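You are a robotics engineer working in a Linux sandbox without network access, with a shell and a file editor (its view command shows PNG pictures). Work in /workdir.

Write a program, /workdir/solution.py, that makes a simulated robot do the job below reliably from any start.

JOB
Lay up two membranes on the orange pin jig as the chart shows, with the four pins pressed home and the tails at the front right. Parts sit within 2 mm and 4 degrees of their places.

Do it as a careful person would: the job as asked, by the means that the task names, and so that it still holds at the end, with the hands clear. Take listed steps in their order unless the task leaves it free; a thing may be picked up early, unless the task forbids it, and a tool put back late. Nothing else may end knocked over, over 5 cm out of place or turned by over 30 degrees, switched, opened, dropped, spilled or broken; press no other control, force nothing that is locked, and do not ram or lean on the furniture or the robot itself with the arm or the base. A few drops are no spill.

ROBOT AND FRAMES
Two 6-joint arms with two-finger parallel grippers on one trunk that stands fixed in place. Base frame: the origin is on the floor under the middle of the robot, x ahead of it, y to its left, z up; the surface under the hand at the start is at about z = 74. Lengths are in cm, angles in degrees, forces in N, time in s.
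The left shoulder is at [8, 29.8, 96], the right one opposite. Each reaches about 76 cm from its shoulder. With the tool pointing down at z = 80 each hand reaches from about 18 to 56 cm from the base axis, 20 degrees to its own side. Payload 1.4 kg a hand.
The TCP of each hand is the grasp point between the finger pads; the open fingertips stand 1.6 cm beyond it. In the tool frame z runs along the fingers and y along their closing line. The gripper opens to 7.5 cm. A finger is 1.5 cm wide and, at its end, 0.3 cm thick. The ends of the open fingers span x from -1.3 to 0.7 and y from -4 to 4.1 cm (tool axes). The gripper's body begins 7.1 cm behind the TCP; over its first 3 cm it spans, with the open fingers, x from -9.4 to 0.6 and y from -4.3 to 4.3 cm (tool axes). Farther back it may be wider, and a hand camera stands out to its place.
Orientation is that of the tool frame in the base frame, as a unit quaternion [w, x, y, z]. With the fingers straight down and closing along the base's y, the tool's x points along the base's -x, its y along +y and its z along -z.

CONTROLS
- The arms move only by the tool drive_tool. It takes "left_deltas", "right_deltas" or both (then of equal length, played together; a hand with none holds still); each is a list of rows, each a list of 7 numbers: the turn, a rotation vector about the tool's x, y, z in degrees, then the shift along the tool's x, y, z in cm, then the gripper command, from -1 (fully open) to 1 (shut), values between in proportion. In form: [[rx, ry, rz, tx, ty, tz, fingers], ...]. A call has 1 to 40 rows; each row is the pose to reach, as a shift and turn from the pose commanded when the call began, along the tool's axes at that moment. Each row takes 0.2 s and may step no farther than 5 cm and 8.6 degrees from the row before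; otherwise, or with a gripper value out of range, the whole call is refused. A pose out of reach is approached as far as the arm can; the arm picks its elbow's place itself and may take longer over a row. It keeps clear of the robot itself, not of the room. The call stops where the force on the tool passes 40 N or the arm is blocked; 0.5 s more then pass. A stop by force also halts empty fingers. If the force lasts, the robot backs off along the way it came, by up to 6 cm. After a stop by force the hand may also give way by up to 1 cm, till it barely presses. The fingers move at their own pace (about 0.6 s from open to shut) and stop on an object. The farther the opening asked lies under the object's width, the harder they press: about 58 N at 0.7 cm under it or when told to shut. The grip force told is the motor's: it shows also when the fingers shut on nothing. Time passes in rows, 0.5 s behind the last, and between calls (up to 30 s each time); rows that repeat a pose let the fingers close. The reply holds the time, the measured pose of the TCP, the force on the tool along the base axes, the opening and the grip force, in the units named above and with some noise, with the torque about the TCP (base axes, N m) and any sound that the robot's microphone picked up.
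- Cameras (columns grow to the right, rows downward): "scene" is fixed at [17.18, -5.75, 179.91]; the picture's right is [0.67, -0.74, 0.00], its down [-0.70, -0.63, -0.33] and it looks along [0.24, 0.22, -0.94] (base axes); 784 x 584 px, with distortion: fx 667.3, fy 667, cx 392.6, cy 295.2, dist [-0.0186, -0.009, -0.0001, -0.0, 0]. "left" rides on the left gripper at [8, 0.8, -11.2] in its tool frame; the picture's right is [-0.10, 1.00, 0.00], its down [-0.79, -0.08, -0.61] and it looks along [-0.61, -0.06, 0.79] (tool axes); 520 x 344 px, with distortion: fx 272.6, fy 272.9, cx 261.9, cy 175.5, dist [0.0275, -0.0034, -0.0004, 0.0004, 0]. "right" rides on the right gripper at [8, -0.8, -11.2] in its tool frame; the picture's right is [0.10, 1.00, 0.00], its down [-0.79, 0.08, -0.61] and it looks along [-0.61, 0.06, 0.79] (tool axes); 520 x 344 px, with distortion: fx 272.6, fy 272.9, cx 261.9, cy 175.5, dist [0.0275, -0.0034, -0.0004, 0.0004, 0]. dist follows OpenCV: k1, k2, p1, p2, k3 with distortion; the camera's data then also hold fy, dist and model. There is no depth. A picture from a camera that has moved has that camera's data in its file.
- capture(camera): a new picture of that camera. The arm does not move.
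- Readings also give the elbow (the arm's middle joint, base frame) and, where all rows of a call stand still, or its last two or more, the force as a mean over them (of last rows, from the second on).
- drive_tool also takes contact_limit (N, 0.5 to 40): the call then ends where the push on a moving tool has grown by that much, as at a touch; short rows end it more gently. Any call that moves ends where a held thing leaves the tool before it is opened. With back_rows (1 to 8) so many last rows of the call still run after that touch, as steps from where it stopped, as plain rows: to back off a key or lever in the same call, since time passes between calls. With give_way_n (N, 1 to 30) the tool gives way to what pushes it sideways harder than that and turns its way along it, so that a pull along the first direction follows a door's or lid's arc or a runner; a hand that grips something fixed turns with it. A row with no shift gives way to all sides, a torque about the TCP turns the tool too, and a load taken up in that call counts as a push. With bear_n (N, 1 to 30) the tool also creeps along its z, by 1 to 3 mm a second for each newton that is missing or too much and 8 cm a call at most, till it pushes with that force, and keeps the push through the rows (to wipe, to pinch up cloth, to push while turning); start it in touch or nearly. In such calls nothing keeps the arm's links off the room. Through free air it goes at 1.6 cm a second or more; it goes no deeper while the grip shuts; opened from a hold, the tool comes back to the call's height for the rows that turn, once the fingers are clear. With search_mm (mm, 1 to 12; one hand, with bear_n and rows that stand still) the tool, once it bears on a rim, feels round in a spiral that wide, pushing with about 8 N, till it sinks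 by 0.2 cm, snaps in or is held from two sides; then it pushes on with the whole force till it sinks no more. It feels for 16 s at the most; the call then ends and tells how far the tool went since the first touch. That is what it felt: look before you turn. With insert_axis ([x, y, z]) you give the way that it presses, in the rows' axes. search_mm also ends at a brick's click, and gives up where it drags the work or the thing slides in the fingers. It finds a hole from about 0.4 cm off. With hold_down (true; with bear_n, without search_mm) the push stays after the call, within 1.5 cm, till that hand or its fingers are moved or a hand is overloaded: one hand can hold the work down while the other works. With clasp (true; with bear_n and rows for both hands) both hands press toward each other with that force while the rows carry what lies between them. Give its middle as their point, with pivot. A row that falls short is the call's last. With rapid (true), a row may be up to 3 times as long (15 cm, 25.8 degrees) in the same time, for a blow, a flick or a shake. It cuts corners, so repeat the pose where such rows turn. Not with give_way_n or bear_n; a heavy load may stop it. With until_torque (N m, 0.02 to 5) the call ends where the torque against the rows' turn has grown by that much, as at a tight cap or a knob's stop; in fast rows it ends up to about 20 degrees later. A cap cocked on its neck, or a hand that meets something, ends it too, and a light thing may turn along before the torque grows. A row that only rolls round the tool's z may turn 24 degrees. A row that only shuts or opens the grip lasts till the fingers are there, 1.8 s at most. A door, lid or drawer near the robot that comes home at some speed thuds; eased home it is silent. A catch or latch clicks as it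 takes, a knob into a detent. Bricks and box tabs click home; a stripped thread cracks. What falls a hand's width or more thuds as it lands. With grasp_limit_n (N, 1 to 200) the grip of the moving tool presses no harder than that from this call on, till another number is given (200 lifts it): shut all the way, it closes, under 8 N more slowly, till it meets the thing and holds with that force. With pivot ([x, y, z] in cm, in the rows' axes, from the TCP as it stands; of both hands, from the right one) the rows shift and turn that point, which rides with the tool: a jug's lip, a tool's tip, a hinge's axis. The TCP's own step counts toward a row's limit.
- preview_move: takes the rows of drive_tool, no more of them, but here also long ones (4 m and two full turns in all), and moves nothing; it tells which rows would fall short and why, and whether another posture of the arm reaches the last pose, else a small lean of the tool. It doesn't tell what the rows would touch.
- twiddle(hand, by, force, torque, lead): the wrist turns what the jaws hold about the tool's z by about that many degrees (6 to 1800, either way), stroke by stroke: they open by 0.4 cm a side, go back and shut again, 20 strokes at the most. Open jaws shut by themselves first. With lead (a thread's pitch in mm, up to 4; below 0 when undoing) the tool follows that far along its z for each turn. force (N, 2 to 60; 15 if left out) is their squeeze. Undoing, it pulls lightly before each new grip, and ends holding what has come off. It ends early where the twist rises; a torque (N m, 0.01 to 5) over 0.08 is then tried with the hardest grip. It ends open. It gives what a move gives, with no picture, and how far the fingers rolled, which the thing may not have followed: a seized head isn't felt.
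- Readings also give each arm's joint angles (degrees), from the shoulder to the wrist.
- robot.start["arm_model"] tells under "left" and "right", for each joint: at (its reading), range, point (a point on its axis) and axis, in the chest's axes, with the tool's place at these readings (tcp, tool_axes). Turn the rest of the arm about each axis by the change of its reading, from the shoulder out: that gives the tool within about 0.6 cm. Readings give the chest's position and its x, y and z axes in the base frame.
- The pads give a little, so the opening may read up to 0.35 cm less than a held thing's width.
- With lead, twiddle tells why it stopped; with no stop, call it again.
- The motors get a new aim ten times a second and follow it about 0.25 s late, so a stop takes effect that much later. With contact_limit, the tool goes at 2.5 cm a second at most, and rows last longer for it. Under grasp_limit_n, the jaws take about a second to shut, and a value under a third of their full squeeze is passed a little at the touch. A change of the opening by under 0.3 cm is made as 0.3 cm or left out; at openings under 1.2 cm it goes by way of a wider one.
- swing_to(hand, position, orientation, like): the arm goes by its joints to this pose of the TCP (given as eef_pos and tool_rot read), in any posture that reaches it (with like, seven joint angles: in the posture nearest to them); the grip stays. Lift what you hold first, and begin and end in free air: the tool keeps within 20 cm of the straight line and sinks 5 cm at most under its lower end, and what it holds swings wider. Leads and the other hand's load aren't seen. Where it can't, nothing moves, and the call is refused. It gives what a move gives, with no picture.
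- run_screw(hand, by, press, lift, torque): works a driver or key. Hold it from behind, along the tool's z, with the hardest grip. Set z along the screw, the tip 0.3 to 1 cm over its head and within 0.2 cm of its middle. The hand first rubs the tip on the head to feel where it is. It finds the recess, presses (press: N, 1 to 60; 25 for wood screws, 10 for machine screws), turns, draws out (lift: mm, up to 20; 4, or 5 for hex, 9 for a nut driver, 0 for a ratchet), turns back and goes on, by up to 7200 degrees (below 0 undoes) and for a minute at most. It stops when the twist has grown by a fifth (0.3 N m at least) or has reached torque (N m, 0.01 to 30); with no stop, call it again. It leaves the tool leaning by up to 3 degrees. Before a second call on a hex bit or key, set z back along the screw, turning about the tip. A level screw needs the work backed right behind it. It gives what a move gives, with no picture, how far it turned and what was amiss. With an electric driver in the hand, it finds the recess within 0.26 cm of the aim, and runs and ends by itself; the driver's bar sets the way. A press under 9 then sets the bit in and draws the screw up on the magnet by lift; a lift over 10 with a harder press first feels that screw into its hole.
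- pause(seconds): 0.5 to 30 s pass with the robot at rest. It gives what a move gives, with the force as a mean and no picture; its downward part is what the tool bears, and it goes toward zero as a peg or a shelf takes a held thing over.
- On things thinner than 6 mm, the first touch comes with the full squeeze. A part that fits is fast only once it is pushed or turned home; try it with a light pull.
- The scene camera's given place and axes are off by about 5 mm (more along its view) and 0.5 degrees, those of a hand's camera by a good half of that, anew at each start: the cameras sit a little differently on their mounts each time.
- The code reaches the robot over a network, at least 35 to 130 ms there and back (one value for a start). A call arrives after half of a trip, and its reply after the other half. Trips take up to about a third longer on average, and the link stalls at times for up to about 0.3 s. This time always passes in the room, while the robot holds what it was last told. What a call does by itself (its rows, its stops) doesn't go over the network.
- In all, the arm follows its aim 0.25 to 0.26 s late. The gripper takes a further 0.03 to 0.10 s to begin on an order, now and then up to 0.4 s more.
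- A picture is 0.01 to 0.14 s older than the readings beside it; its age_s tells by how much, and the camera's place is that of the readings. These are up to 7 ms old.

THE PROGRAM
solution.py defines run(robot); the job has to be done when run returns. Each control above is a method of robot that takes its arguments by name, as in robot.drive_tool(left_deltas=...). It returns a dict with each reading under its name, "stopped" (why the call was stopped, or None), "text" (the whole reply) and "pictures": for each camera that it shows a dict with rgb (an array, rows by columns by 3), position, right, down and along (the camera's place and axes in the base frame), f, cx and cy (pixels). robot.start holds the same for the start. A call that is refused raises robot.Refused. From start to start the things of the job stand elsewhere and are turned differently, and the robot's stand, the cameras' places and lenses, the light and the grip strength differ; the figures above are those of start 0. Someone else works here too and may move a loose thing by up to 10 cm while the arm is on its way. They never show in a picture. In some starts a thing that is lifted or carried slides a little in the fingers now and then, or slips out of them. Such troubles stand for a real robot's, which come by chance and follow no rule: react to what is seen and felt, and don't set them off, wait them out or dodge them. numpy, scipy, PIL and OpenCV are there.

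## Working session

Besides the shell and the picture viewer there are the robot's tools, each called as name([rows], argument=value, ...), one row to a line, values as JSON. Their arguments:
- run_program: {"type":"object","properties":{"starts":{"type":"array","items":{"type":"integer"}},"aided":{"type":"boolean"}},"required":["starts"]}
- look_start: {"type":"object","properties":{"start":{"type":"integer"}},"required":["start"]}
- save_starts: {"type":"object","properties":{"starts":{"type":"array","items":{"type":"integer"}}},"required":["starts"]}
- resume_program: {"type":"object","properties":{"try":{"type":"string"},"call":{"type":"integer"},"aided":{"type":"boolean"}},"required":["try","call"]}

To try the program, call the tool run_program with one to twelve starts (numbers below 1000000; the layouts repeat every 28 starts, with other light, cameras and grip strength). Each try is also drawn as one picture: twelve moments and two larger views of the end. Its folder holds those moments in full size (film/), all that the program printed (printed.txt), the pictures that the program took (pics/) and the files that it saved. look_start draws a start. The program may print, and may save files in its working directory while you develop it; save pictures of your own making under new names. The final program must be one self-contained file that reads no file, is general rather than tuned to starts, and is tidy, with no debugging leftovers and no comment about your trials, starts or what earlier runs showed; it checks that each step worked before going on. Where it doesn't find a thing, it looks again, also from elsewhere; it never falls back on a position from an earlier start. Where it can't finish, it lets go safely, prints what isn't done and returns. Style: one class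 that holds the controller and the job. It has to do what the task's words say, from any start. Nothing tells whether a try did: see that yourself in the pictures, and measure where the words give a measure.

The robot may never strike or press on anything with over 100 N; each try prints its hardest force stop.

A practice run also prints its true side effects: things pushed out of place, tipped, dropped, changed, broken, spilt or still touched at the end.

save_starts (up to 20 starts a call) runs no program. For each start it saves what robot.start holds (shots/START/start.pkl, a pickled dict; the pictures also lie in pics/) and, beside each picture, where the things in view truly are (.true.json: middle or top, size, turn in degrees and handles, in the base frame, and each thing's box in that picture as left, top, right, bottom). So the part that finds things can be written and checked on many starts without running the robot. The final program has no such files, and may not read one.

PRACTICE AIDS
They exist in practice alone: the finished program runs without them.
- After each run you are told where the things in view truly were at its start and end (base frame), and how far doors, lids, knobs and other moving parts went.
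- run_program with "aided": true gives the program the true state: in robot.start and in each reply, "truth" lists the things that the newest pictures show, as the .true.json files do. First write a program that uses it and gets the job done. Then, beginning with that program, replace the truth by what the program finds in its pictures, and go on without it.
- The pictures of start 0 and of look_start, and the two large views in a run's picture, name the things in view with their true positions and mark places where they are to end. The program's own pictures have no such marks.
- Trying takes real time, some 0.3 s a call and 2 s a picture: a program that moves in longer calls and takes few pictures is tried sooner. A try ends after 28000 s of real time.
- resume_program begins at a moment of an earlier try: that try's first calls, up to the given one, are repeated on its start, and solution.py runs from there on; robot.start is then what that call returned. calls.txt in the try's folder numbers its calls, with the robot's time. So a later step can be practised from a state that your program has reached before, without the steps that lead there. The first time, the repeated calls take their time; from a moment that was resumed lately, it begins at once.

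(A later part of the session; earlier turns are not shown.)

```bash
cd /workdir && sed -n 560,810p p3_job.py
```

```text
        shoulder = self.nearer_hand(film.frame).shoulder
        goal = self.way_nearer(rest, shoulder, NUDGE - rest.moved) if rest and self.films_on(rest) else None
        if plan.cost > 5 and distance(film.frame, shoulder) > 50 and goal is not None:
            self.note("ease", "rest", (goal - rest.frame)[:2, 3], plan.cost)
            guide = min(self.films_on(rest), key=lambda mate: distance(mate.frame, rest.frame))
            spots = [shift(inv(guide.frame)[0] @ rest.frame[:, 3], side * y, -1.3)
                     for side in (-1, 1) for y in (3.9, 4.5, 5.1)]
            start, way = rest.frame, (goal - rest.frame)[:2, 3]
            if self.stroke(guide, spots, way * (1 + 0.7 / norm(way)), REST_PUSH):
                rest.moved += max(0.5, distance(start, rest.frame))
                return True
        return plan.cost > 10 and self.nudge_jig(shoulder)

    def nudge_jig(self, shoulder):
        """Bring the jig a little nearer to a shoulder; False if that can't be done, or has been."""
        jig = self.part("jig")
        goal = self.way_nearer(jig, shoulder, NUDGE - jig.moved)
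        if goal is not None:
            self.note("ease", "jig", (goal - jig.frame)[:2, 3])
            jig.moved = NUDGE
            self.push_jig(goal)
        return goal is not None

    def slide_film(self, plan):
        """Drag a film that lies badly to a place where the fingers get at it; False if there is none."""
        film, choices = plan.film, []
        start = self.settled(film, film.frame, 0.4)
        gaps = self.clearance(apply(start, FILM_POINTS), but=film)
        for angle, length in itertools.product(range(0, 360, 45), (3, 7)):
            way = length * turn(z=yaw_of(start) + angle)[:2, 0]
            path = [apply(shift(*(share * way)) @ start, FILM_POINTS) for share in (0.25, 0.5, 0.75, 1)]
            blocked = [(self.clearance(points, but=film) < -0.3).sum() for points in path]
            if max(blocked) <= (gaps < -0.3).sum() and not blocked[-1] and self.on_table(path[-1]):
                goal = self.settled(film, flattened(shift(*way) @ start), 3)
                cost = min(self.plan_film(hand, film, plan.index, goal).cost for hand in self.hands)
                reach = min(distance(goal, hand.shoulder) for hand in self.hands)
                choices.append((min(cost, 30) + length / 4 + reach / 3, cost, way))
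        spots = sorted((shift(x, y, 0.3) for (x, y, _), gap in zip(FILM_POINTS, gaps) if gap < 0.7 and abs(y) < 2.5),
                       key=lambda spot: norm(spot[:2, 3]))
        for _, cost, way in sorted(choices, key=lambda choice: choice[0])[:3]:
            self.note("slide", way, cost, plan.cost, film.misses)
            if (cost < plan.cost - 1 or film.misses > 1 or np.isinf(plan.cost)) and any(
                    self.stroke(film, spots[first:first + 4], way, TOUCH) for first in range(0, len(spots), 4)):
                film.moved, film.misses = film.moved + 1, 0
                return True
        return False

    def on_table(self, points):
        beside = abs(points[:, 1] - self.part("jig").frame[1, 3])
        return points[:, 0].min() > self.front - 3 and points[:, 0].max() < self.wall + 8 and beside.max() < 50

    def settled(self, film, frame, most):
        """This pose of a film, raised or lowered by at most so much till the film just touches what is under it."""
        return shift(z=-np.clip(self.clearance(apply(frame, FILM_POINTS), -0.3, film).min(), -most, most)) @ frame

    # ------------------------------------------------------------ pins

    def pins_in(self, view, middle, radius):
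        """The likeliest standing and fallen pin within `radius` of `middle`, on the table or on the jig."""
        camera, jig = inv(view.pose), self.part("jig").frame
        for part in self.known("block", "rest", *LAYERS):
            top = footprint(part.kind, 0.1 if part.kind == "block" else 0.8)
            hide(view, camera @ part.frame, np.vstack([top, top - (0, 0, part.frame[2, 3] - TABLE_Z)]), 1)
        ring = circle_edges(0, 0, 0.7, False, MARKS, 12)[:, :3]
        for frame in self.seated_pins():
            hide(view, camera @ frame, np.vstack([ring, ring + (0, 0, 2)]), 1)
        marks = SimpleNamespace(**{**vars(view), "hidden": 0 * view.hidden})
        for bush in BUSHES:
            hide(marks, camera @ jig @ bush, ring, 1)
        for half, (x0, x1, y0, y1) in itertools.product(HALVES, PATCHES):
            hide(marks, camera @ jig @ shift(*half), list(itertools.product((x0, x1), (y0, y1), (0,))), 1)
        x, y = np.meshgrid(*(centre + np.arange(-half, half, 0.15) for centre, half in zip(middle, radius)))
        x = np.clip(x, self.front - 2, self.wall + 1)
        on_jig = covers("jig", apply(inv(jig), np.dstack([x, y, 0 * x])).T).T
        return find_pins(view, np.dstack([x, y, np.where(on_jig, PLATE_Z, TABLE_Z)]), marks.hidden)

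    def seated_pins(self):
        """Where pins stand out of the jig, or may stand out of the block."""
        return ([jig.frame @ BUSHES[index] for jig in self.known("jig") for index in self.pins]
                + [block.frame @ shift(x) for block in self.known("block") for x in self.sockets])

    def measure_pin(self, hand, pin, view):
        """Follow a loose pin by the jig, and mend its place where the picture shows it well.

        A standing pin shows badly between the fingers.  The way a fallen one points is decided by vote."""
        jig = self.part("jig")
        place = inv(jig.frame) @ pin.frame
        self.gauge(hand, view)
        pin.frame = jig.frame @ place
        score, frame = self.pins_in(view, pin.frame[:2, 3], (1.2, 1.2))[pin.kind]
        self.note("measure " + pin.kind, "%.2f" % score, frame[:3, 3], "%.0f" % yaw_of(frame))
        agreement = (inv(pin.frame) @ frame)[0, 0]
        if pin.kind == "fallen" and score > 0.5 and abs(agreement) > 0.9:
            pin.votes += np.sign(agreement) * self.on_clean_spot(frame)
            if agreement < 0 <= pin.votes:
                frame = frame @ level((inv(frame) @ pin.frame)[0, 3], 0, 0, 180)
            pin.frame, pin.votes = frame, abs(pin.votes)
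        elif pin.kind == "pin" and score > 0.3 and (self.tool(hand) - frame)[2, 3] > 4.2:
            bush = min(jig.frame @ BUSHES, key=lambda bush: distance(bush, frame))
            pin.frame = shift(*bush[:2, 3], PLATE_Z - 0.3) if distance(bush, frame) < 0.45 else frame
        return True

    def on_clean_spot(self, frame):
        return any(distance(self.part("jig").frame @ spot, frame) < 2 for spot in CLEAN_SPOTS)

    def examine(self, place):
        """Look at a place from two sides; note a pin there, standing or fallen, if both pictures agree on one."""
        hand, looks, merits = self.nearer_hand(place), [], {}
        for aside in next(self.sides):
            view = self.view_of(hand, place, aside, 7)
            self.gauge(hand, view)
            looks.append({kind: (score, inv(self.part("jig").frame) @ frame)
                          for kind, (score, frame) in self.pins_in(view, place[:2, 3], (5, 5)).items()})
        for kind in looks[0]:
            scores, frames = zip(*(look[kind] for look in looks))
            crossing = abs((inv(frames[0]) @ frames[1])[1, 0])
            merits[kind] = np.mean(scores) - 0.15 * min(2, distance(*frames)) - 0.3 * crossing
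        kind = max(merits, key=merits.get)
        _, frame = max((look[kind] for look in looks), key=lambda entry: entry[0])
        frame = self.part("jig").frame @ frame
        self.note("examine", kind, np.array(list(merits.values())), frame[:3, 3], "%.0f" % yaw_of(frame))
        return merits[kind] > 0.23 and bool(self.add(kind, frame, loose=True))

    def look_for_pin(self):
        """Search for a pin where it left the hand, then all over the table; if it isn't seen, try the block again."""
        lost, self.lost = self.lost, None
        if lost is not None:
            if self.examine(lost):
                return
            block = self.part("block").frame
            near = [x for x in SOCKETS if x not in self.sockets and distance(block @ shift(x), lost) < 2]
            self.sockets += near
            if near or self.examine(lost):
                return
        centre = self.part("jig").frame[:2, 3]
        for aside, ahead in itertools.product((0,) if self.sockets else (0, -16, 16, -32, 32), (-20, -9, 0)):
            place = shift(*centre + (ahead, aside), TABLE_Z)
            hand = self.nearer_hand(place)
            self.travel(hand, self.within_reach(hand, place @ grip_pose(0, 13, 0), 10), PIN_GAP)
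            view = self.see(hand)
            self.gauge(hand, view)
            score, frame = max(self.pins_in(view, place[:2, 3] + (5, 0), (18, 18)).values(), key=lambda fit: fit[0])
            self.note("stray", frame[:3, 3], "%.2f" % score)
            if score > 0.4 and self.examine(frame):
                return
        self.sockets = self.sockets or list(SOCKETS)

    def low_strain(self, hand, tool, pin):
        """The cost of a pose at a fallen pin, with the fingertips on the ground and the hand leaning far over."""
        cost = self.strain(hand, [tool, shift(z=4) @ tool], PIN_GAP)
        for margin, penalty in ((0, np.inf), (0.15, 5), (0.3, 3), (0.6, 2)):
            if np.isfinite(cost) and (self.room(tool, FALLEN_GAP, margin, pin) < -0.2
                                      or self.clearance(apply(tool, body_points()), 0.7 + 3 * margin, pin).min() < 0.1):
                return cost + penalty
        return cost

    def plan_fallen(self, pin):
        """How to take a fallen pin: cost, hand, grip, and the tool's pose at which to let it go.

        With the hand leaning far back, and then far forward, the pin is stood on its foot.  For that
        it is first laid on a clean spot, where its point shows well, and turned to suit."""
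        def grip(x, heading, pitch):
            tool = grip_pose(x, 0, heading, pitch)
            return shift(z=dip(tool)) @ tool

        tipping, plans = grip(-0.2, 0, -33), []
        places = [self.part("jig").frame @ spot @ turn(z=yaw) for spot in CLEAN_SPOTS for yaw in range(0, 360, 15)]
        if self.on_clean_spot(pin.frame):
            for hand, end in itertools.product(self.hands, places @ turn(y=5) @ inv(FOOT) @ tipping):
                cost = self.low_strain(hand, pin.frame @ tipping, pin) + self.low_strain(hand, end, pin)
                plans.append((cost + distance(end, pin.frame) / 10, hand, tipping, end))
        costs = [min(self.low_strain(hand, place @ tipping, pin) for hand in self.hands) for place in places]
        for hand, x, heading, pitch in itertools.product(self.hands, (0, -0.8, 0.7), (0, 180), (0, 15, 30, -15)):
            plain = grip(x, heading, pitch)
            cost, y = min((self.low_strain(hand, pin.frame @ shift(y=y) @ plain, pin) + 2 * y * y, y)
                          for y in (0, 0.3, -0.3, 0.6, -0.6, 0.9, -0.9))
            cost += 6 + abs(x) + abs(pitch) / 15
            plans += [(cost + costs[index] + self.strain(hand, [places[index] @ plain], PIN_GAP), hand,
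                       shift(y=y) @ plain, places[index] @ plain) for index in np.argsort(costs)[:30]]
        return min(plans, key=lambda plan: plan[0])

    def move_fallen(self, pin):
        """Stand a fallen pin up, or bring it a step nearer to that."""
        cost, hand, grip, end = self.plan_fallen(pin)
        self.note("lying", hand.name, "%.1f" % cost, grip[:3, 3], "tilt %.0f" % tilt_of(grip @ DOWN), end[:3, 3], "%.0f" % tilt_of(end @ DOWN))
        end = inv(self.part("jig").frame) @ end
        if np.isfinite(cost) and self.approach(hand, pin, shift(z=0.35) @ grip, FALLEN_GAP):
            self.shut_on_ground(hand, 0, PIN_SQUEEZE)
            self.forget(pin)
            self.note("gripped", self.opening(hand), (inv(pin.frame @ grip) @ self.tool(hand))[:3, 3], rotation_vector(inv(pin.frame @ grip) @ self.tool(hand)), "up %.2f" % (self.tool(hand) - pin.frame @ grip)[2, 3], self.state[hand.name + "_wrist_torque"])
            hand.load = SimpleNamespace(kind="pin", frame=inv(grip) @ FOOT, origin=end)
            self.put_down(hand)

    def pin_heading(self, hand, place, pitch, part=None):
        """The cost of the best way to face an upright pin at `place` (of a part, if given), and its heading there."""
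        choices = []
        for aside in range(-105, 106, 15):
            heading = bearing(hand.arm, place) + aside
            goals = [place @ grip_pose(0, height, heading, pitch) for height in (0.5, 3.5)]
            cost = abs(aside) / 90 + self.strain(hand, goals, PIN_GAP)
            if part and part.kind == "block":
                cost += abs(np.cos(np.radians(heading)))
            elif part:
                cost += 10 * (self.room(goals[0], PIN_GAP, 0.3, part) < 0)
            choices.append((cost, heading))
        return min(choices)

    def plan_pin(self, bush):
        """The easiest way to bring a pin to a bush; one that stands loose comes before those in the block."""
        sources = [(pin, 0, shift(z=PIN_DEPTH)) for pin in self.known("pin")]
        plans, sources = [], sources or [(self.part("block"), x, shift(x)) for x in self.sockets]
        for hand, pitch in itertools.product(self.hands, (0, 10, 20, 28, 35)):
            cost = self.pin_heading(hand, self.part("jig").frame @ bush, pitch)[0] + abs(pitch - 10) / 10
            for part, socket, waist in sources if np.isfinite(cost) else ():
                extra, heading = self.pin_heading(hand, part.frame @ waist, pitch, part)
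                plans.append(SimpleNamespace(cost=cost + extra - 0.5 * (not hand.parked), hand=hand, pitch=pitch,
                                             part=part, socket=socket, grip=waist @ grip_pose(0, 0.5, heading, pitch)))
        return min((plan for plan in plans if np.isfinite(plan.cost)), key=lambda plan: plan.cost, default=None)

    def take_pin(self, plan):
        """Grip a standing pin and lift it."""
        hand, part = plan.hand, plan.part
        if not self.approach(hand, part, plan.grip, PIN_GAP):
            return
        self.drive(hand, width=0, wait=3, grasp_limit_n=FULL_SQUEEZE)
        if part.kind == "block":
            self.sockets.remove(plan.socket)
            self.measure(hand, part)
        else:
            self.forget(part)
        if not self.holds(hand, "pin"):
            self.note("empty", self.opening(hand))
            self.lost = part.frame if part.kind == "pin" else None
            self.let_go(hand, PIN_GAP)
            return
        foot = part.frame @ shift(plan.socket, 0, -PIN_DEPTH * (part.kind == "block"))
        held = inv(self.tool(hand)) @ foot
        self.note("pin", held[:3, 3], held[:3, 2], self.opening(hand))
        held = shift(held[0, 3], 0, held[2, 3]) @ turn(y=np.degrees(np.arctan2(held[0, 2], held[2, 2])))
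        spot = CLEAN_SPOTS[0] @ turn(z=self.pin_heading(hand, self.part("jig").frame @ CLEAN_SPOTS[0], plan.pitch)[1])
        hand.load = SimpleNamespace(kind="pin", frame=held, origin=spot @ inv(held))
        self.rise(hand, 2.5)

    def press_pin(self, hand, bush, pitch):
        """Feel the held pin into a bush and press it till it snaps home."""
        jig, pin = self.part("jig"), hand.load
        heading = self.pin_heading(hand, jig.frame @ bush, pitch)[1]
        spots = np.array(list(itertools.product(np.linspace(-0.5, 0.5, 21), repeat=2)))
        doubt = spots @ turn(z=heading)[:2, :2] / (0.22, 0.13)      # the jaws centre the pin in one direction only
        chances = 1 / (1 + (doubt ** 2).sum(1)) ** 2
```

```bash
cd /workdir && cat p1_vision.py | sed -n 1,330p
```

```text
"""Lay up two keypad membranes on the pin jig.

Lengths are in cm and angles in degrees.  Poses are 4 x 4 matrices.  A part's own frame lies in
its top face: x along it toward the tails, y toward the pin holes, z up.
"""
import itertools
from types import SimpleNamespace

import cv2
import numpy as np
from numpy.linalg import inv, norm
from scipy import fft
from scipy.spatial.transform import Rotation

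TABLE_Z = 74.0
PLATE_Z = 75.2                          # top of the jig and of the pin block
REST_Z = 76.05                          # a film on its rest
JIG_YAW, JIG_RADIUS = -90.0, 15.7       # tails to the right; the circle that the jig sweeps as it turns
HALVES = ((-1.2, -4.2), (-1.2, 4.2))    # middles of the two lay-ups on the jig
HOLES = ((-7.9, 1.3), (7.9, 1.3))       # pin holes of a film
PATCHES = ((9.6, 12, -2.5, -0.5), (-10.1, -9.3, 0.6, 1.8), (-10.1, -9.3, -2.2, -1),
           (-4.6, -3.4, -3.8, -3.1))    # dark marks on each half: x from, to, y from, to
SOCKETS = (-5.1, -1.7, 1.7, 5.1)        # pin places along the block
LAYERS = ("green", "white", "clear")
PINS = ("pin", "fallen")                # loose pins: standing, lying
PIN_DEPTH = 1.0                         # of a pin in the block, or home in its bush
GRIP_WIDTHS = {"pin": 0.8, "block": 4.0, **dict.fromkeys(LAYERS, 5.6)}
EXTENTS = {"jig": (-13, 13, 8.8), "block": (-7, 7, 2), "rest": (-9, 9, 11.8), "pin": (-0.4, 0.4, 0.4),
           "green": (-9, 12.8, 2.8), "white": (-9, 9, 2.8), "clear": (-9, 12.8, 2.8)}   # least x, most x, half width
SOLIDS = {"jig": [(-13, 13, -8.8, 8.8, 0)], "block": [(-7, 7, -2, 2, 0)],      # boxes: x from, to, y from, to, top
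          "pin": [(-0.4, 0.4, -0.4, 0.4, 3)], "fallen": [(-1.5, 1.5, -0.4, 0.4, 0.8)],
          "rest": [(-7.5, 7.5, -11.5, 11.5, -1.55)] + [(-6.7, 6.7, y - 1.5, y + 1.5, -0.05) for y in (-9, 0, 9)],
          "white": [(-9, 9, -2.8, 2.8, 0)],
          **dict.fromkeys(("green", "clear"), [(-9, 9, -2.8, 2.8, 0), (9, 12.8, -2.4, -0.6, 0)])}
SEATED_PIN = (-0.4, 0.4, -0.4, 0.4, 2)
RIB_PITCH = 9.0                         # of the films on a rest
OPEN = 7.5
FINGER = np.array([(0.5, 0.87, -1.6), (0.5, 0.25, 1.6), (0.5, 0, 1.6), (-0.72, 0, 1.6), (-3.19, 0, -1.8)])


# ---------------------------------------------------------------- poses

def pose(rotation=None, position=(0, 0, 0)):
    matrix = np.eye(4)
    if rotation is not None:
        matrix[:3, :3] = rotation
    matrix[:3, 3] = position
    return matrix


def shift(x=0.0, y=0.0, z=0.0):
    return pose(None, (x, y, z))


def turn(x=0.0, y=0.0, z=0.0):
    """The pose turned by this rotation vector."""
    return pose(cv2.Rodrigues(np.radians([x, y, z]))[0])


def level(x, y, z, yaw):
    return shift(x, y, z) @ turn(z=yaw)


def rotation_vector(matrix):
    return Rotation.from_matrix(matrix[:3, :3]).as_rotvec(degrees=True)


def yaw_of(matrix):
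    return float(np.degrees(np.arctan2(matrix[1, 0], matrix[0, 0])))


def tilt_of(matrix):
    return float(np.degrees(np.arccos(np.clip(matrix[2, 2], -1, 1))))


def wrap(angle):
    return (angle + 180) % 360 - 180


def apply(matrix, points):
    return np.asarray(points, float) @ matrix[:3, :3].T + matrix[:3, 3]


def upright(matrix):
    """The nearest proper rotation."""
    left, _, right = np.linalg.svd(matrix)
    return left @ right


def footprint(kind, margin=0.0):
    """The corners of a part."""
    low, high, half = np.array(EXTENTS[kind]) + (-margin, margin, margin)
    return np.array([(low, -half, 0), (high, -half, 0), (high, half, 0), (low, half, 0)])


def covers(kind, points, margin=0.0):
    """Whether points (x, y, ... in a part's frame) lie over or under that part."""
    low, high, half = EXTENTS[kind]
    return (points[0] > low - margin) & (points[0] < high + margin) & (abs(points[1]) < half + margin)


def distance(first, second):
    """How far apart two poses are, seen from above."""
    return float(norm(first[:2, 3] - second[:2, 3]))


def flattened(frame, height=None):
    return level(*frame[:2, 3], frame[2, 3] if height is None else height, yaw_of(frame))


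def laid_pose(kind, index):
    """Where a film belongs on a half, in the jig's frame."""
    return shift(*HALVES[index], 0.08 * (LAYERS.index(kind) + 1))


def holes_off(frame):
    """How far the holes of a film at this pose, in the frame of its place, lie beside and above their bushes."""
    holes = np.c_[HOLES, (0, 0)]
    miss = apply(frame, holes) - holes
    return SimpleNamespace(aside=norm(miss[:, :2], axis=1).max(), lower=miss[:, 2].min(), upper=miss[:, 2].max())


def pushed_jig(frame, spot, way):
    """Where the jig comes to lie when a spot of it is pushed along `way`."""
    step = way / 4
    for _ in range(4):
        sideways = frame[:2, :2] @ (-spot[1, 3], spot[0, 3])
        spin = sideways @ step / ((0.9 * JIG_RADIUS) ** 2 + sideways @ sideways)
        frame = shift(*(step - spin * sideways)) @ frame @ turn(z=np.degrees(spin))
    return frame


# ---------------------------------------------------------------- edge models of the parts
# A model is a table of edge points: x, y, z, the level normal toward the brighter side, and a group.

OUTLINE, DOTS, MARKS, LAID = 0, 1, 2, 3


def circle_edges(x, y, radius, bright, group, count=6):
    angle = (np.arange(count) + 0.5) * 2 * np.pi / count
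    out = np.c_[np.cos(angle), np.sin(angle)]
    return np.c_[[x, y] + radius * out, np.zeros(count), -out if bright else out, np.full(count, group)]


def line_edges(start, end, group, step=0.6):
    """An edge that has its brighter side on the left."""
    start, end = np.array(start, float), np.array(end, float)
    length = norm(end - start)
    count = max(2, round(length / step))
    along = (end - start) / length
    points = start + np.outer((np.arange(count) + 0.5) / count, end - start)
    return np.c_[points, np.tile([0, -along[1], along[0], group], (count, 1))]


def box_edges(x0, x1, y0, y1, bright, group, step=0.6):
    corners = [(x0, y0), (x1, y0), (x1, y1), (x0, y1)][::1 if bright else -1]
    return np.vstack([line_edges(corners[i - 1], corners[i], group, step) for i in range(4)])


def dot_edges(x, y, radius, bright):
    return np.vstack([circle_edges(x + 1.9 * i, y + 1.7 * j, radius, bright, DOTS)
                      for i in range(-3, 4) for j in (-1, 0, 1)])


def film_model(kind):
    sides = [((-8.7, -2.8), (8.3, -2.8)), ((8.7, 2.8), (-8.7, 2.8)), ((-9, 2.5), (-9, -2.5))]
    if kind == "white":
        sides += [((9, -2.3), (9, 2.5))]
    else:
        sides += [((9, -0.4), (9, 2.5)), ((9.2, -2.4), (12.7, -2.4)), ((12.7, -0.6), (9.2, -0.6)),
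                  ((12.8, -2.3), (12.8, -0.7))]
    parts = [line_edges(a, b, OUTLINE) for a, b in sides]
    parts += [dot_edges(0, 0, 0.4, False) if kind == "white" else dot_edges(0, 0, 0.27, True)]
    parts += [circle_edges(x, y, 0.6, False, MARKS, 16) for x, y in HOLES]
    return np.vstack(parts)


def jig_model():
    parts = [line_edges((-12.5, -8.8), (12.5, -8.8), OUTLINE), line_edges((12.5, 8.8), (-12.5, 8.8), OUTLINE)]
    for low, high in ((-8.4, -4.4), (-1.3, 4.0), (7.1, 8.4)):
        parts += [line_edges((13, low), (13, high), OUTLINE, 0.4), line_edges((-13, high), (-13, low), OUTLINE, 0.4)]
    for x, y in HALVES:
        parts += [dot_edges(x, y, 0.23, False)]
        parts += [box_edges(x + x0, x + x1, y + y0, y + y1, False, MARKS, 0.35) for x0, x1, y0, y1 in PATCHES]
    return np.vstack(parts)


def block_models(eye):
    """The block as seen from `eye`: each side that faces it may show best at its top or at its foot."""
    def toward(edges):
        return ((eye[:2] - edges[:, :2]) * edges[:, 3:5]).sum(1) / norm(eye[:2] - edges[:, :2], axis=1)

    top, rims = MODELS["block"], np.vstack([circle_edges(x, 0, 0.45, False, DOTS, 16) for x in SOCKETS])
    end, side = ((toward(top) < 0) & (abs(top[:, axis]) > 0.5) for axis in (3, 4))
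    return [np.vstack([top + np.outer(low, (0, 0, TABLE_Z - PLATE_Z, 0, 0, 0)), rims[toward(rims) > 0.3]])
            for low in (0 * end, end, side, end | side)]


def laid_edges(kind, index):
    """The outline and dots of a film that is laid on a half of the jig."""
    model = MODELS[kind][(MODELS[kind][:, 5] != MARKS) & (MODELS[kind][:, 0] < 9.1)]
    return np.c_[apply(laid_pose(kind, index), model[:, :3]), model[:, 3:5], np.full(len(model), LAID)]


MODELS = {"jig": jig_model(), "block": box_edges(-7, 7, -2, 2, True, OUTLINE, 0.35),
          **{kind: film_model(kind) for kind in LAYERS}}


# ---------------------------------------------------------------- pictures

BRIGHTNESS = np.float32([0.2, 0.7, 0.1])


def make_view(picture):
    """A picture with its lens, its camera's pose as read, and its colour gradients."""
    rgb = np.asarray(picture["rgb"])[..., :3].astype(np.float32)
    smooth = cv2.GaussianBlur(rgb, (0, 0), 0.7)
    grey = smooth @ BRIGHTNESS
    scale = 1 / (8 * (cv2.GaussianBlur(grey, (0, 0), 3)[..., None] + 25))
    axes = np.array([picture["right"], picture["down"], picture["along"]], float).T
    dist = np.zeros(5) if picture.get("dist") is None else np.array(picture["dist"], float)
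    return SimpleNamespace(
        rgb=rgb, grey=grey, pose=pose(upright(axes), picture["position"]), dist=dist,
        focal=np.array([picture["f"], picture.get("fy", picture["f"])]),
        centre=np.array([picture["cx"], picture["cy"]]), hidden=np.zeros(grey.shape, np.uint8),
        gradients=(cv2.Sobel(smooth, -1, 1, 0) * scale, cv2.Sobel(smooth, -1, 0, 1) * scale))


def project(view, points):
    """Pixels of points that are given in the camera's frame."""
    depth = np.maximum(points[..., 2], 0.1)
    x, y = np.clip(points[..., 0] / depth, -1.8, 1.8), np.clip(points[..., 1] / depth, -1.8, 1.8)
    k1, k2, p1, p2, _ = view.dist
    r2 = x * x + y * y
    gain = 1 + r2 * (k1 + k2 * r2)
    bent = np.stack([x * gain + 2 * p1 * x * y + p2 * (r2 + 2 * x * x),
                     y * gain + 2 * p2 * x * y + p1 * (r2 + 2 * y * y)], -1)
    return bent * view.focal + view.centre


def rays(view, pixels):
    """Directions in the camera's frame, with z = 1."""
    lens = np.array([[view.focal[0], 0, view.centre[0]], [0, view.focal[1], view.centre[1]], [0, 0, 1]])
    flat = cv2.undistortPoints(np.asarray(pixels, float).reshape(-1, 1, 2), lens, view.dist)[:, 0]
    return np.c_[flat, np.ones(len(flat))]


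def sample(image, pixels):
    pixels = np.asarray(pixels, np.float32)
    grid = pixels if pixels.ndim == 3 else pixels[None]
    values = cv2.remap(image, grid[..., 0], grid[..., 1], cv2.INTER_LINEAR, borderMode=cv2.BORDER_REPLICATE)
    return values if pixels.ndim == 3 else values[0]


def in_sight(view, pixels, margin=2):
    rows, columns = view.grey.shape
    inside = ((pixels >= margin) & (pixels <= (columns - 1 - margin, rows - 1 - margin))).all(-1)
    return inside & (sample(view.hidden, pixels) == 0)


def hide(view, frame, points, margin=3):
    """Mark the outline of these points (of a frame given in the camera's) as hidden."""
    hull = cv2.convexHull(np.round(project(view, apply(frame, points))).astype(np.int32))
    cv2.fillConvexPoly(view.hidden, hull, 255)
    cv2.polylines(view.hidden, [hull], True, 255, 2 * margin + 1)


def hide_fingers(view, tool, width):
    for side in (-1, 1):
        for piece in (((0.5, 0, 1.6), (0.5, 0.25, 1.6), (-0.6, 0, 1.6), (0.5, 0.85, -1.6), (-9.4, 0, -7.1)),
                      ((0.5, 0, -1.6), (0.5, 0.85, -1.6), (0.5, 2.4, -5), (0.5, 2.7, -6.3), (0.5, 2.4, -9),
                       (-9.4, 0, -7.1))):
            hide(view, tool, [(x, side * (width / 2 + y), z) for x, y, z in piece])
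    hide(view, tool, [(0.5, y, z) for y in (-4.5, 4.5) for z in (-6.3, -9.5)])


def plane_pixels(view, plane, half, density):
    """Pixels of a square grid in a plane (given in the camera's frame)."""
    xs, ys = (np.arange(-round(h * density), round(h * density) + 1) / density for h in half)
    x, y = np.meshgrid(xs, ys)
    return project(view, apply(plane, np.dstack([x, y, 0 * x])))


def colours_at(view, frame, points):
    """The colours at those of the points that can be seen."""
    pixels = project(view, apply(frame, points))
    return sample(view.rgb, pixels)[in_sight(view, pixels)] + 5


def edge_matches(view, points, across, reach, signed):
    """For each edge point: its pixel, its normal, and how far along that the picture's edge lies."""
    pixels = project(view, points)
    steps = project(view, points + 0.05 * across[0]) - pixels
    tangent = project(view, points + 0.05 * across[1]) - pixels
    normal = tangent[:, ::-1] * (1, -1) / (norm(tangent, axis=1)[:, None] + 1e-9)
    per_cm = (steps * normal).sum(1) / 0.05
    normal *= np.sign(per_cm)[:, None]
    span = np.maximum(reach * abs(per_cm), 2.0)
    places = np.linspace(-1, 1, 25)
    line = pixels[:, None] + (span[:, None] * places)[..., None] * normal[:, None]
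    right, down = (sample(gradient, line) for gradient in view.gradients)
    change = right * normal[:, :1, None] + down * normal[:, 1:, None]
    rise = np.sqrt((change ** 2).mean(-1)) * np.where(signed[:, None], np.sign(change @ BRIGHTNESS), 1)
    middle, steepest = rise[:, 1:-1], np.sqrt((right ** 2 + down ** 2).mean(-1))[:, 1:-1]
    peak = (middle >= rise[:, :-2]) & (middle > rise[:, 2:]) & (middle > 0.7 * steepest)
    merit = peak * np.sqrt(np.maximum(middle, 0)) * np.exp(-places[1:-1] ** 2)
    best, rows = merit.argmax(1), np.arange(len(points))
    before, at, after = rise[rows, best], rise[rows, best + 1], rise[rows, best + 2]
    fine = (after - before) / np.maximum(2 * (2 * at - before - after), 1e-9)
    offset = (places[best + 1] + np.clip(fine, -0.5, 0.5) * (places[1] - places[0])) * span
    strength = np.where(peak[rows, best], at, 0)
    return pixels, normal, offset, strength, span


def track(view, frame, model, doubt=(1.5, 1.5, 5, 1, 1, 0.5), signed=True):
    """Fit a model's pose (in the camera's frame) to the edges near it.

    `doubt` tells how far the given pose may be off: three turns, then three shifts.  Unless
    `signed`, either side of an outline or dot may be the brighter one."""
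    points, outward, groups = model[:, :3], np.c_[model[:, 3:5], np.zeros(len(model))], model[:, 5]
    sideways = np.cross([0, 0, 1], outward)
    stiffness = np.diag(1 / np.r_[np.radians(doubt[:3]), doubt[3:]] ** 2)
    signed = (groups == MARKS) | (signed & (groups != LAID))
    moved = np.zeros(6)
    for reach in (0.6, 0.4, 0.25, 0.15, 0.15):
        across = (outward @ frame[:3, :3].T, sideways @ frame[:3, :3].T)
        pixels, normal, offset, strength, span = edge_matches(view, apply(frame, points), across, reach, signed)
        seen = in_sight(view, pixels)
        found = seen & (strength > 0.008)
        if found.sum() < 10:
```

```bash
cd /workdir && cat p1_vision.py | sed -n 330,520p; cat p2_arm.py; cat devwrap.py; cat mks.sh; cat mk.sh
```

```text
        if found.sum() < 10:
            return None
        inside = apply(frame, points[found])
        pull = normal[found] * view.focal / inside[:, 2:]
        slope = np.c_[pull, -(pull * inside[:, :2]).sum(1) / inside[:, 2]] @ frame[:3, :3]
        jacobian = np.c_[np.cross(points[found], slope), slope]
        trust = np.clip(strength[found] / 0.03, 0, 1) / 0.5 ** 2
        step, weight = np.zeros(6), trust
        for softness in (0.8, 0.4, 0.25, 0.18):
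            miss = offset[found] - jacobian @ step
            weight = trust / (1 + (miss / (softness * span[found])) ** 2) ** 2
            information = jacobian.T @ (weight[:, None] * jacobian)
            step = np.linalg.solve(information + stiffness, jacobian.T @ (weight * offset[found]) - stiffness @ moved)
        moved += step
        frame = frame @ pose(cv2.Rodrigues(step[:3])[0], step[3:])
    hit = found & (abs(offset) < 1.0)
    share = [hit[groups == group].sum() / max(1, seen[groups == group].sum()) for group in (OUTLINE, DOTS, MARKS, LAID)]
    worth = np.where(groups == MARKS, 2, 1)
    return SimpleNamespace(frame=frame, hit=hit, seen=seen, share=share, fit=hit.sum() / seen.sum(), shown=seen.mean(),
                           score=float(worth @ (2.3 * hit - 1.3 * seen)))


def best_fit(fits):
    return max(filter(None, fits), key=lambda fit: fit.score, default=None)


def search(view, planes, kind, model, radius, yaws, count=8, density=4):
    """The best few rough poses of a part in these planes, within `radius` (x, y) of their origins."""
    half = np.array(radius, float) + norm(model[:, :2], axis=1).max() + 1
    middle = np.round(half * density).astype(int)
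    shape = [fft.next_fast_len(2 * n + 1) for n in middle[::-1]]
    low = middle - np.round(np.array(radius) * density).astype(int)
    window = (slice(low[1], 2 * middle[1] - low[1] + 1), slice(low[0], 2 * middle[0] - low[0] + 1))
    waves = np.add.outer(fft.fftfreq(shape[0]) ** 2, fft.fftfreq(shape[1]) ** 2)
    blur = np.exp(-2 * (np.pi * 0.7) ** 2 * waves).astype(np.float32) / len(model)
    templates = []
    for spin in np.exp(1j * np.radians(yaws)):
        places = (model[:, 0] + 1j * model[:, 1]) * spin * density
        template = np.zeros(shape, np.complex64)
        np.add.at(template, (np.round(places.imag).astype(int), np.round(places.real).astype(int)),
                  (model[:, 3] + 1j * model[:, 4]) * spin)
        templates.append(blur * np.conj(fft.fft2(template)))
    results = []
    for plane in planes:
        pixels = plane_pixels(view, plane, middle / density, 2 * density)
        grey = cv2.GaussianBlur(np.log(sample(view.grey, pixels) + 25), (0, 0), 1.2)[::2, ::2]
        field = (cv2.Sobel(grey, -1, 1, 0) + 1j * cv2.Sobel(grey, -1, 0, 1)) / 8
        field *= in_sight(view, pixels[::2, ::2]) / (abs(field) + 0.03)
        spectrum = fft.fft2(field.astype(np.complex64), shape)
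        scores = np.array([fft.ifft2(spectrum * template).real[window] for template in templates])
        for _ in range(2 * count):
            index, row, column = np.unravel_index(scores.argmax(), scores.shape)
            frame = plane @ level(*((low + (column, row) - middle) / density), 0, yaws[index])
            alike, gap = abs(wrap(np.array(yaws) - yaws[index])) < 15, density
            if kind_fits(view, frame, kind):
                results.append((float(scores[index, row, column]), frame))
            else:
                alike, gap = slice(None), 3 * density
            scores[alike, max(0, row - gap):row + gap + 1, max(0, column - gap):column + gap + 1] = -1
    return [frame for _, frame in sorted(results, key=lambda result: -result[0])[:count + len(planes) // 3]]


def kind_fits(view, frame, kind):
    """Whether the colour of a fitted part is that of its kind; glare may whiten much of it."""
    if kind == "block":
        points = [(x, y, 0) for x in np.linspace(-6.4, 6.4, 9) for y in (-1.5, 1.5)]
    elif kind == "jig":
        points = [(x, y, 0) for x in np.linspace(-12, 12, 13) for y in (-8.3, 0, 8)]
    else:
        points = [(x, y, 0) for x in np.arange(-6.65, 7, 1.9) for y in (-2.45, -0.85, 0.85, 2.45)]
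    red, green, blue = colours_at(view, frame, points).T
    if len(red) < 4:
        return False
    if kind == "jig":
        return np.percentile(red / np.maximum(green, blue), 70) > 1.25
    if kind == "block":
        return np.median(green / red) < 1.3 and np.median(red / blue) < 1.35 and np.median(green) > 80
    return (np.percentile(green ** 2 / (red * blue), 70) > 1.45) == (kind == "green")


def tab_is_missing(view, frame):
    """Whether the picture lacks the blue tab where a clear film at this pose would have it."""
    _, green, blue = colours_at(view, frame, [(x, y, 0) for x in (11.7, 12.1, 12.5) for y in (-2, -1.5, -1)]).T
    return len(blue) > 4 and np.percentile(blue / green, 70) < 1.12


def find(view, kind, near, radius, yaws, model, spread=0, steady=False):
    """The best fit of a part within `radius` of a pose (base frame), or None.

    With a `spread`, planes that are tilted by so many degrees, and higher and lower ones, are tried too.
    `steady` tells that the pose stems from a picture taken close by, and deserves more trust."""
    expected = inv(view.pose) @ near
    planes = [expected @ shift(z=1.4 * up) @ turn(spread * x, spread * y)
              for x, y, up in itertools.product((0, -1, 1) if spread else (0,), repeat=3)]
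    lean, height = (spread, 1.5) if spread else (1.5, 0.3 if steady else 0.6)
    doubt, fits = (lean, lean, 8, 2, 2, height), []
    for frame in search(view, planes, kind, model, radius, yaws) + [expected]:
        for edges in block_models(inv(frame)[:3, 3]) if kind == "block" else [model]:
            fit = track(view, frame, edges, doubt)
            fit = track(view, fit.frame, edges, doubt) if fit and fit.fit > 0.3 else None
            if fit and kind_fits(view, fit.frame, kind):
                moved = inv(expected) @ fit.frame
                aside = norm(moved[:2, 3])
                fit.score -= (tilt_of(moved) / lean) ** 2 + (moved[2, 3] / height) ** 2 + 8 * (moved[0, 0] < 0)
                fit.score -= 4 * min(aside, 3) + 14 * steady * min(aside / 0.45, 1) ** 2
                fits += [fit] if tilt_of(moved) < 8 + 2 * spread else []
    return best_fit(fits)


def find_fingers(view, width):
    """The tool's pose in the camera's frame, as the open fingers' outlines show it; or None."""
    tips, edges = apply(view.tool, (0, 0, 1.6)), []
    for side in (-1, 1):
        corners = apply(view.tool, FINGER * (1, side, 1) + (0, side * width / 2, 0))
        for start, end, count in zip(corners, corners[1:], (12, 3, 6, 10)):
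            along = end[:2] / end[2] - start[:2] / start[2]
            across = np.r_[side * along[::-1] * (1, -1) / norm(along), OUTLINE]
            points = start - tips + np.outer((np.arange(count) + 0.5) / count, end - start)
            edges.append(np.c_[points, np.tile(across, (count, 1))])
    fits = [track(view, shift(*tips) @ shift(x, y), np.vstack(edges), (0.3, 0.3, 0.5, 0.5, 0.5, 0.6), signed=False)
            for x in (0, -0.35, 0.35) for y in (0, -0.25, 0.25)]
    fit = best_fit(fits)
    return shift(*(fit.frame[:3, 3] - tips)) @ view.tool if fit and fit.fit > 0.7 else None


def unlike_ground(view):
    """For each pixel, from 0 to 1, how unlike the green table or orange jig around it is; thin lines don't count."""
    red, green, blue = np.moveaxis(np.log(cv2.GaussianBlur(view.rgb, (0, 0), 0.5) + 10), 2, 0)

    def rise(values, ground, usual):
        weight = np.float32(ground & (view.hidden == 0))
        total, count = (cv2.GaussianBlur(image, (0, 0), 16) for image in (weight * (values - usual), weight))
        return values - usual - total / (count + 0.001)

    jig, table = red - green > 0.4, red - green < -0.1
    unlike_table = np.maximum(rise(red, table, 4.0) / 0.7, rise(red - green, table, -0.4) / 0.3)
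    unlike_jig = np.minimum(rise(blue - red, jig, -1.1) / 0.23, 2.5 + 5 * rise(green, jig, 4.0))
    unlike = np.clip(np.minimum(unlike_jig, unlike_table), 0, 1)
    return cv2.morphologyEx(unlike, cv2.MORPH_OPEN, cv2.getStructuringElement(cv2.MORPH_ELLIPSE, (5, 5)))


def pin_scores(view, inner, outer, middles, axis):
    """How well pins at these middles, pointing along `axis`, fill the map `inner` and spare the map `outer`."""
    ray = middles - view.pose[:3, 3]
    ray /= norm(ray, axis=1)[:, None]
    side = np.cross(axis, ray)
    side /= norm(side, axis=1)[:, None] + 1e-9
    onward = np.cross(ray, side)
    heels = middles - 1.5 * axis - 0.4 * abs(ray @ axis)[:, None] * onward

    def mean(image, start, places):
        along, across, beyond = np.array(places).T[..., None, None]
        pixels = project(view, apply(inv(view.pose), start + along * axis + across * side + beyond * onward))
        return np.where(in_sight(view, pixels), sample(image, pixels), 0.3).mean(0)

    body = mean(inner, middles, [(along, across, 0) for along in (-1.4, -0.8, -0.1, 0.6) for across in (-0.3, 0, 0.3)]
                + [(1, 0, 0), (1.2, 0, 0), (1.4, 0, 0)])
    flanks = [mean(outer, middles, [(along, 0.58 * sign, 0) for along in (-1.4, -0.7, 0, 0.7)] + [(1.4, 0.4 * sign, 0)])
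              for sign in (-1, 1)]
    ends = mean(outer, heels, [(0, 0, -0.15), (0, 0, -0.35)]) + mean(outer, middles, [(1.5, 0, 0.2), (1.5, 0, 0.4)])
    return body - 0.6 * np.maximum(*flanks) - 0.25 * ends


def find_pins(view, spots, clutter):
    """The likeliest standing pin and fallen pin on a grid of spots: for each, how well it shows and its pose.

    A pin's frame lies on the ground under its middle; a fallen pin points along x.  `clutter` masks
    marks in the picture that are not to count against a pin beside them."""
    unlike = unlike_ground(view)
    inner, outer = (np.where(clutter, np.minimum(unlike, most), unlike) for most in (0.7, 0.2))
    fine = np.array(list(itertools.product(np.arange(-6, 7) / 20, np.arange(-6, 7) / 20, (0,))))

    def best(spots, yaws, height):
        axes = [turn(z=yaw)[:3, 0] for yaw in yaws] if len(yaws) > 1 else [np.array([0, 0, 1])]
        scores = np.array([pin_scores(view, inner, outer, spots + (0, 0, height), axis) for axis in axes])
        which, where = np.unravel_index(scores.argmax(), scores.shape)
        return scores.max(), level(*spots[where], yaws[which])

    found = {}
    for kind, height, yaws, turns in (("pin", 1.5, [0], [0]),
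                                      ("fallen", 0.4, range(0, 360, 12), np.r_[-8:9:2, 172:189:2])):
        pixels = project(view, apply(inv(view.pose), spots + (0, 0, 1.4 * height)))
        values = (sample(inner, pixels) * in_sight(view, pixels)).ravel()
        likely = np.argsort(-values)[:np.clip((values > 0.4).sum(), 1, 8000)]
        rough = best(spots.reshape(-1, 3)[likely], yaws, height)[1]
        found[kind] = best(rough[:3, 3] + fine, yaw_of(rough) + np.array(turns), height)
    score, frame = found["pin"]     # its foot mirrors the ground, so that it seems a little farther off than it is
    found["pin"] = score, shift(*(0.2 * (view.pose - frame)[:2, 3] / distance(view.pose, frame))) @ frame
    return found


# ---------------------------------------------------------------- the arms

DOWN = turn(y=180)      # fingers straight down, the camera toward -x


def arm_geometry(model, chest):
    """Link lengths and joint ranges of one arm, from its model."""
    used = [0, 1, 3, 4, 5, 6]
    base, shoulder, elbow, wrist, _, roll = np.array(model["point"], float)[used]
    axes, reading = np.array(model["axis"], float)[used], np.array(model["at"], float)[used]
    tool = pose(upright(np.array(model["tool_axes"], float).T), model["tcp"])
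    side = np.array(model["point"], float)[5]
    centre = roll + axes[5] * ((side - roll) @ axes[5])
    upper, fore = elbow - shoulder, wrist - elbow
    bend = np.degrees(np.arccos(upper @ fore / norm(upper) / norm(fore)))
    return SimpleNamespace(
        base=np.r_[base[:2], shoulder[2]] + chest, sign=np.sign(axes[0][2]), shoulder=norm((shoulder - base)[:2]),
        upper=norm(upper), fore=norm(fore), kink=reading[2] - bend, drop=norm(centre - wrist),
        centre=apply(inv(tool), centre), ranges=np.array(model["range"], float)[used])


def wrist_pose(heading, pitch, sideways, roll):
    return turn(z=heading) @ turn(y=-pitch) @ turn(x=sideways) @ DOWN @ turn(z=roll)


def wrist_angles(arm, tool):
    """The angles that `wrist_pose` takes for this tool pose."""
    centre = apply(tool, arm.centre) - arm.base
    heading = np.degrees(np.arctan2(centre[1], centre[0]))
    local = turn(z=-heading) @ tool
    pitch, sideways = np.degrees([np.arctan2(local[0, 2], -local[2, 2]), np.arcsin(np.clip(local[1, 2], -1, 1))])
    return np.array([heading, pitch, sideways, yaw_of(wrist_pose(0, pitch, sideways, 0).T @ local)])


def joints_for(arm, tool):
    """Joint angles for a tool pose, and the slack to the nearest limit: degrees, or 3.5 a cm of reach."""
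    centre = apply(tool, arm.centre) - arm.base
    heading, pitch, sideways, roll = wrist_angles(arm, tool)
    pitch = np.radians(pitch)
    out = norm(centre[:2]) - arm.shoulder - arm.drop * np.sin(pitch)
    up = centre[2] + arm.drop * np.cos(pitch)
    cosine = (out ** 2 + up ** 2 - arm.upper ** 2 - arm.fore ** 2) / (2 * arm.upper * arm.fore)
    bend = np.arccos(np.clip(cosine, -1, 1))
    lean = np.degrees(np.arctan2(out, up) - np.arctan2(arm.fore * np.sin(bend), arm.upper + arm.fore * np.cos(bend)))
    elbow = np.degrees(bend) + arm.kink
    angles = np.array([arm.sign * heading, lean, elbow, 180 - lean - elbow - np.degrees(pitch),
                       90 - arm.sign * sideways, arm.sign * roll])
    stretch = 3.5 * (arm.upper + arm.fore - 0.2 - np.hypot(out, up))
    return angles, min(stretch, (angles - arm.ranges[:, 0]).min(), (arm.ranges[:, 1] - angles).min())


def poses_between(arm, start, end, step):
    """Tool poses along a straight line, turning the way that the wrist allows."""
    first, last = wrist_angles(arm, start), wrist_angles(arm, end)
    swing = abs(last - first) @ (0, 1, 1, 0) + abs((last - first) @ (1, 0, 0, -1))
    count = max(1, int(np.ceil(max(norm(end[:3, 3] - start[:3, 3]) / step, swing / 7))))
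    return [pose(wrist_pose(*(first + share * (last - first)))[:3, :3], (start + share * (end - start))[:3, 3])
            for share in np.arange(1, count + 1) / count]


def bearing(arm, frame):
    """The direction from the shoulder to a pose, measured in that pose's frame."""
    out = frame[:2, 3] - arm.base[:2]
    return np.degrees(np.arctan2(out[1], out[0])) - yaw_of(frame)


def grip_pose(x, z, heading, pitch=0.0, roll=0.0):
    """A tool pose whose fingertips stand at (x, 0, z) of a part.

    The camera looks along `heading`; a positive `pitch` points the fingers that way too, and
    `roll` leans the tool about the part's x."""
    return shift(x, 0, z) @ turn(x=roll) @ turn(z=heading) @ turn(y=-pitch) @ DOWN @ shift(z=-1.6)


def dip(tool):
    """How far the fingertips reach under z = 0, at the opening that holds a film."""
    return -apply(tool, [(x, y, 1.6) for x in (-0.7, 0.5) for y in (-3, 3)])[:, 2].min()


def finger_points(width):
    """Points all over the lower ends of both fingers."""
    sections = ((1.6, 0.72, 0.25), (0.8, 1.3, 0.4), (-0.6, 2.3, 0.7))       # z, how far back, how thick
    return np.array([(x, side * (width / 2 + y), z) for z, back, thick in sections
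                     for x in (0.5, -back / 3, -back) for y in (0, thick) for side in (-1, 1)])


def body_points():
    """Points along the edges that come lowest when a hand with a narrow opening leans far over."""
    edges = ((-4, 1.8, -1), (-6, 2.2, -2.4), (-8, 3, -3.9), (-9.4, 4.3, -4.9), (8, 2.5, -9), (10.4, 2.5, -10.5))
    return np.array([(x, y, z) for x, half, z in edges for y in np.linspace(-half, half, 5)])


def hand_points(width):
    """The outermost points of a hand: fingertips, finger slides and camera."""
    half = width / 2
    return np.array([(x, side * y, z) for side in (-1, 1) for x, y, z in (
        (0, half + 0.3, 1.6), (0.5, half + 2.7, -6.3), (-9.4, max(half + 2.7, 4.3), -7.1), (10.4, 2.5, -10.5))])


# ---- development wrapper
import sys, pickle, time
np.set_printoptions(precision=2, suppress=True, linewidth=200)
class Logged:
    def __init__(s,robot): s.robot=robot; s.start=robot.start; s.Refused=robot.Refused; s.log=[('start',{},robot.start)]; s.notes=[]
    def __getattr__(s,name):
        f=getattr(s.robot,name)
        def call(**k):
            r=f(**k); s.log.append((name,k,r))
            x=[l[:170] for l in r['text'].split('\n') if not l.startswith(('left_','right_','chest','t:','left j','right j','taken','stops so far','head pan'))]
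            if x: print('   #',len(s.log)-1,name,x)
            return r
        return call
def _note(self,*a):
    print(len(self.robot.log)-1,*a,flush=True)
    self.robot.notes.append((len(self.robot.log)-1,a[0],[(h.error.copy(),h.load and (h.load.kind,h.load.frame.copy())) for h in self.hands],[(p.kind,p.frame.copy()) for p in getattr(self,'parts',[])],list(self.laid),[getattr(h,'mount',None) for h in self.hands]))
MembraneJob.note=_note
def run(robot):
    out=sys.stdout; sys.stdout=open('out.txt','w'); R=Logged(robot); t=time.process_time()
    try:
        MembraneJob(R).run(); R.capture(camera='scene')
    finally:
        print('cpu %.0f'%(time.process_time()-t)); sys.stdout.flush()
        for n,k,r in R.log:
            for p in r.get('pictures',{}).values(): p['rgb']=cv2.imencode('.png',np.ascontiguousarray(p['rgb']))[1]
        pickle.dump((R.log,R.notes),open('log2.pkl','wb'))
        out.write(''.join(l for l in open('out.txt') if l.startswith(('Not ','Done','The '))))
# sh mks.sh KINDS SEED LO HI
cd /workdir; sh mk.sh; sed "s/@KINDS@/$1/; s/@SEED@/$2/; s/@LO@/$3/; s/@HI@/$4/" stress.py >> solution.py; python3 -c "import solution"
cd /workdir; cat p1_vision.py p2_arm.py > core.py; cat p1_vision.py p2_arm.py p3_job.py devwrap.py > solution.py; python3 -c "import solution"
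```

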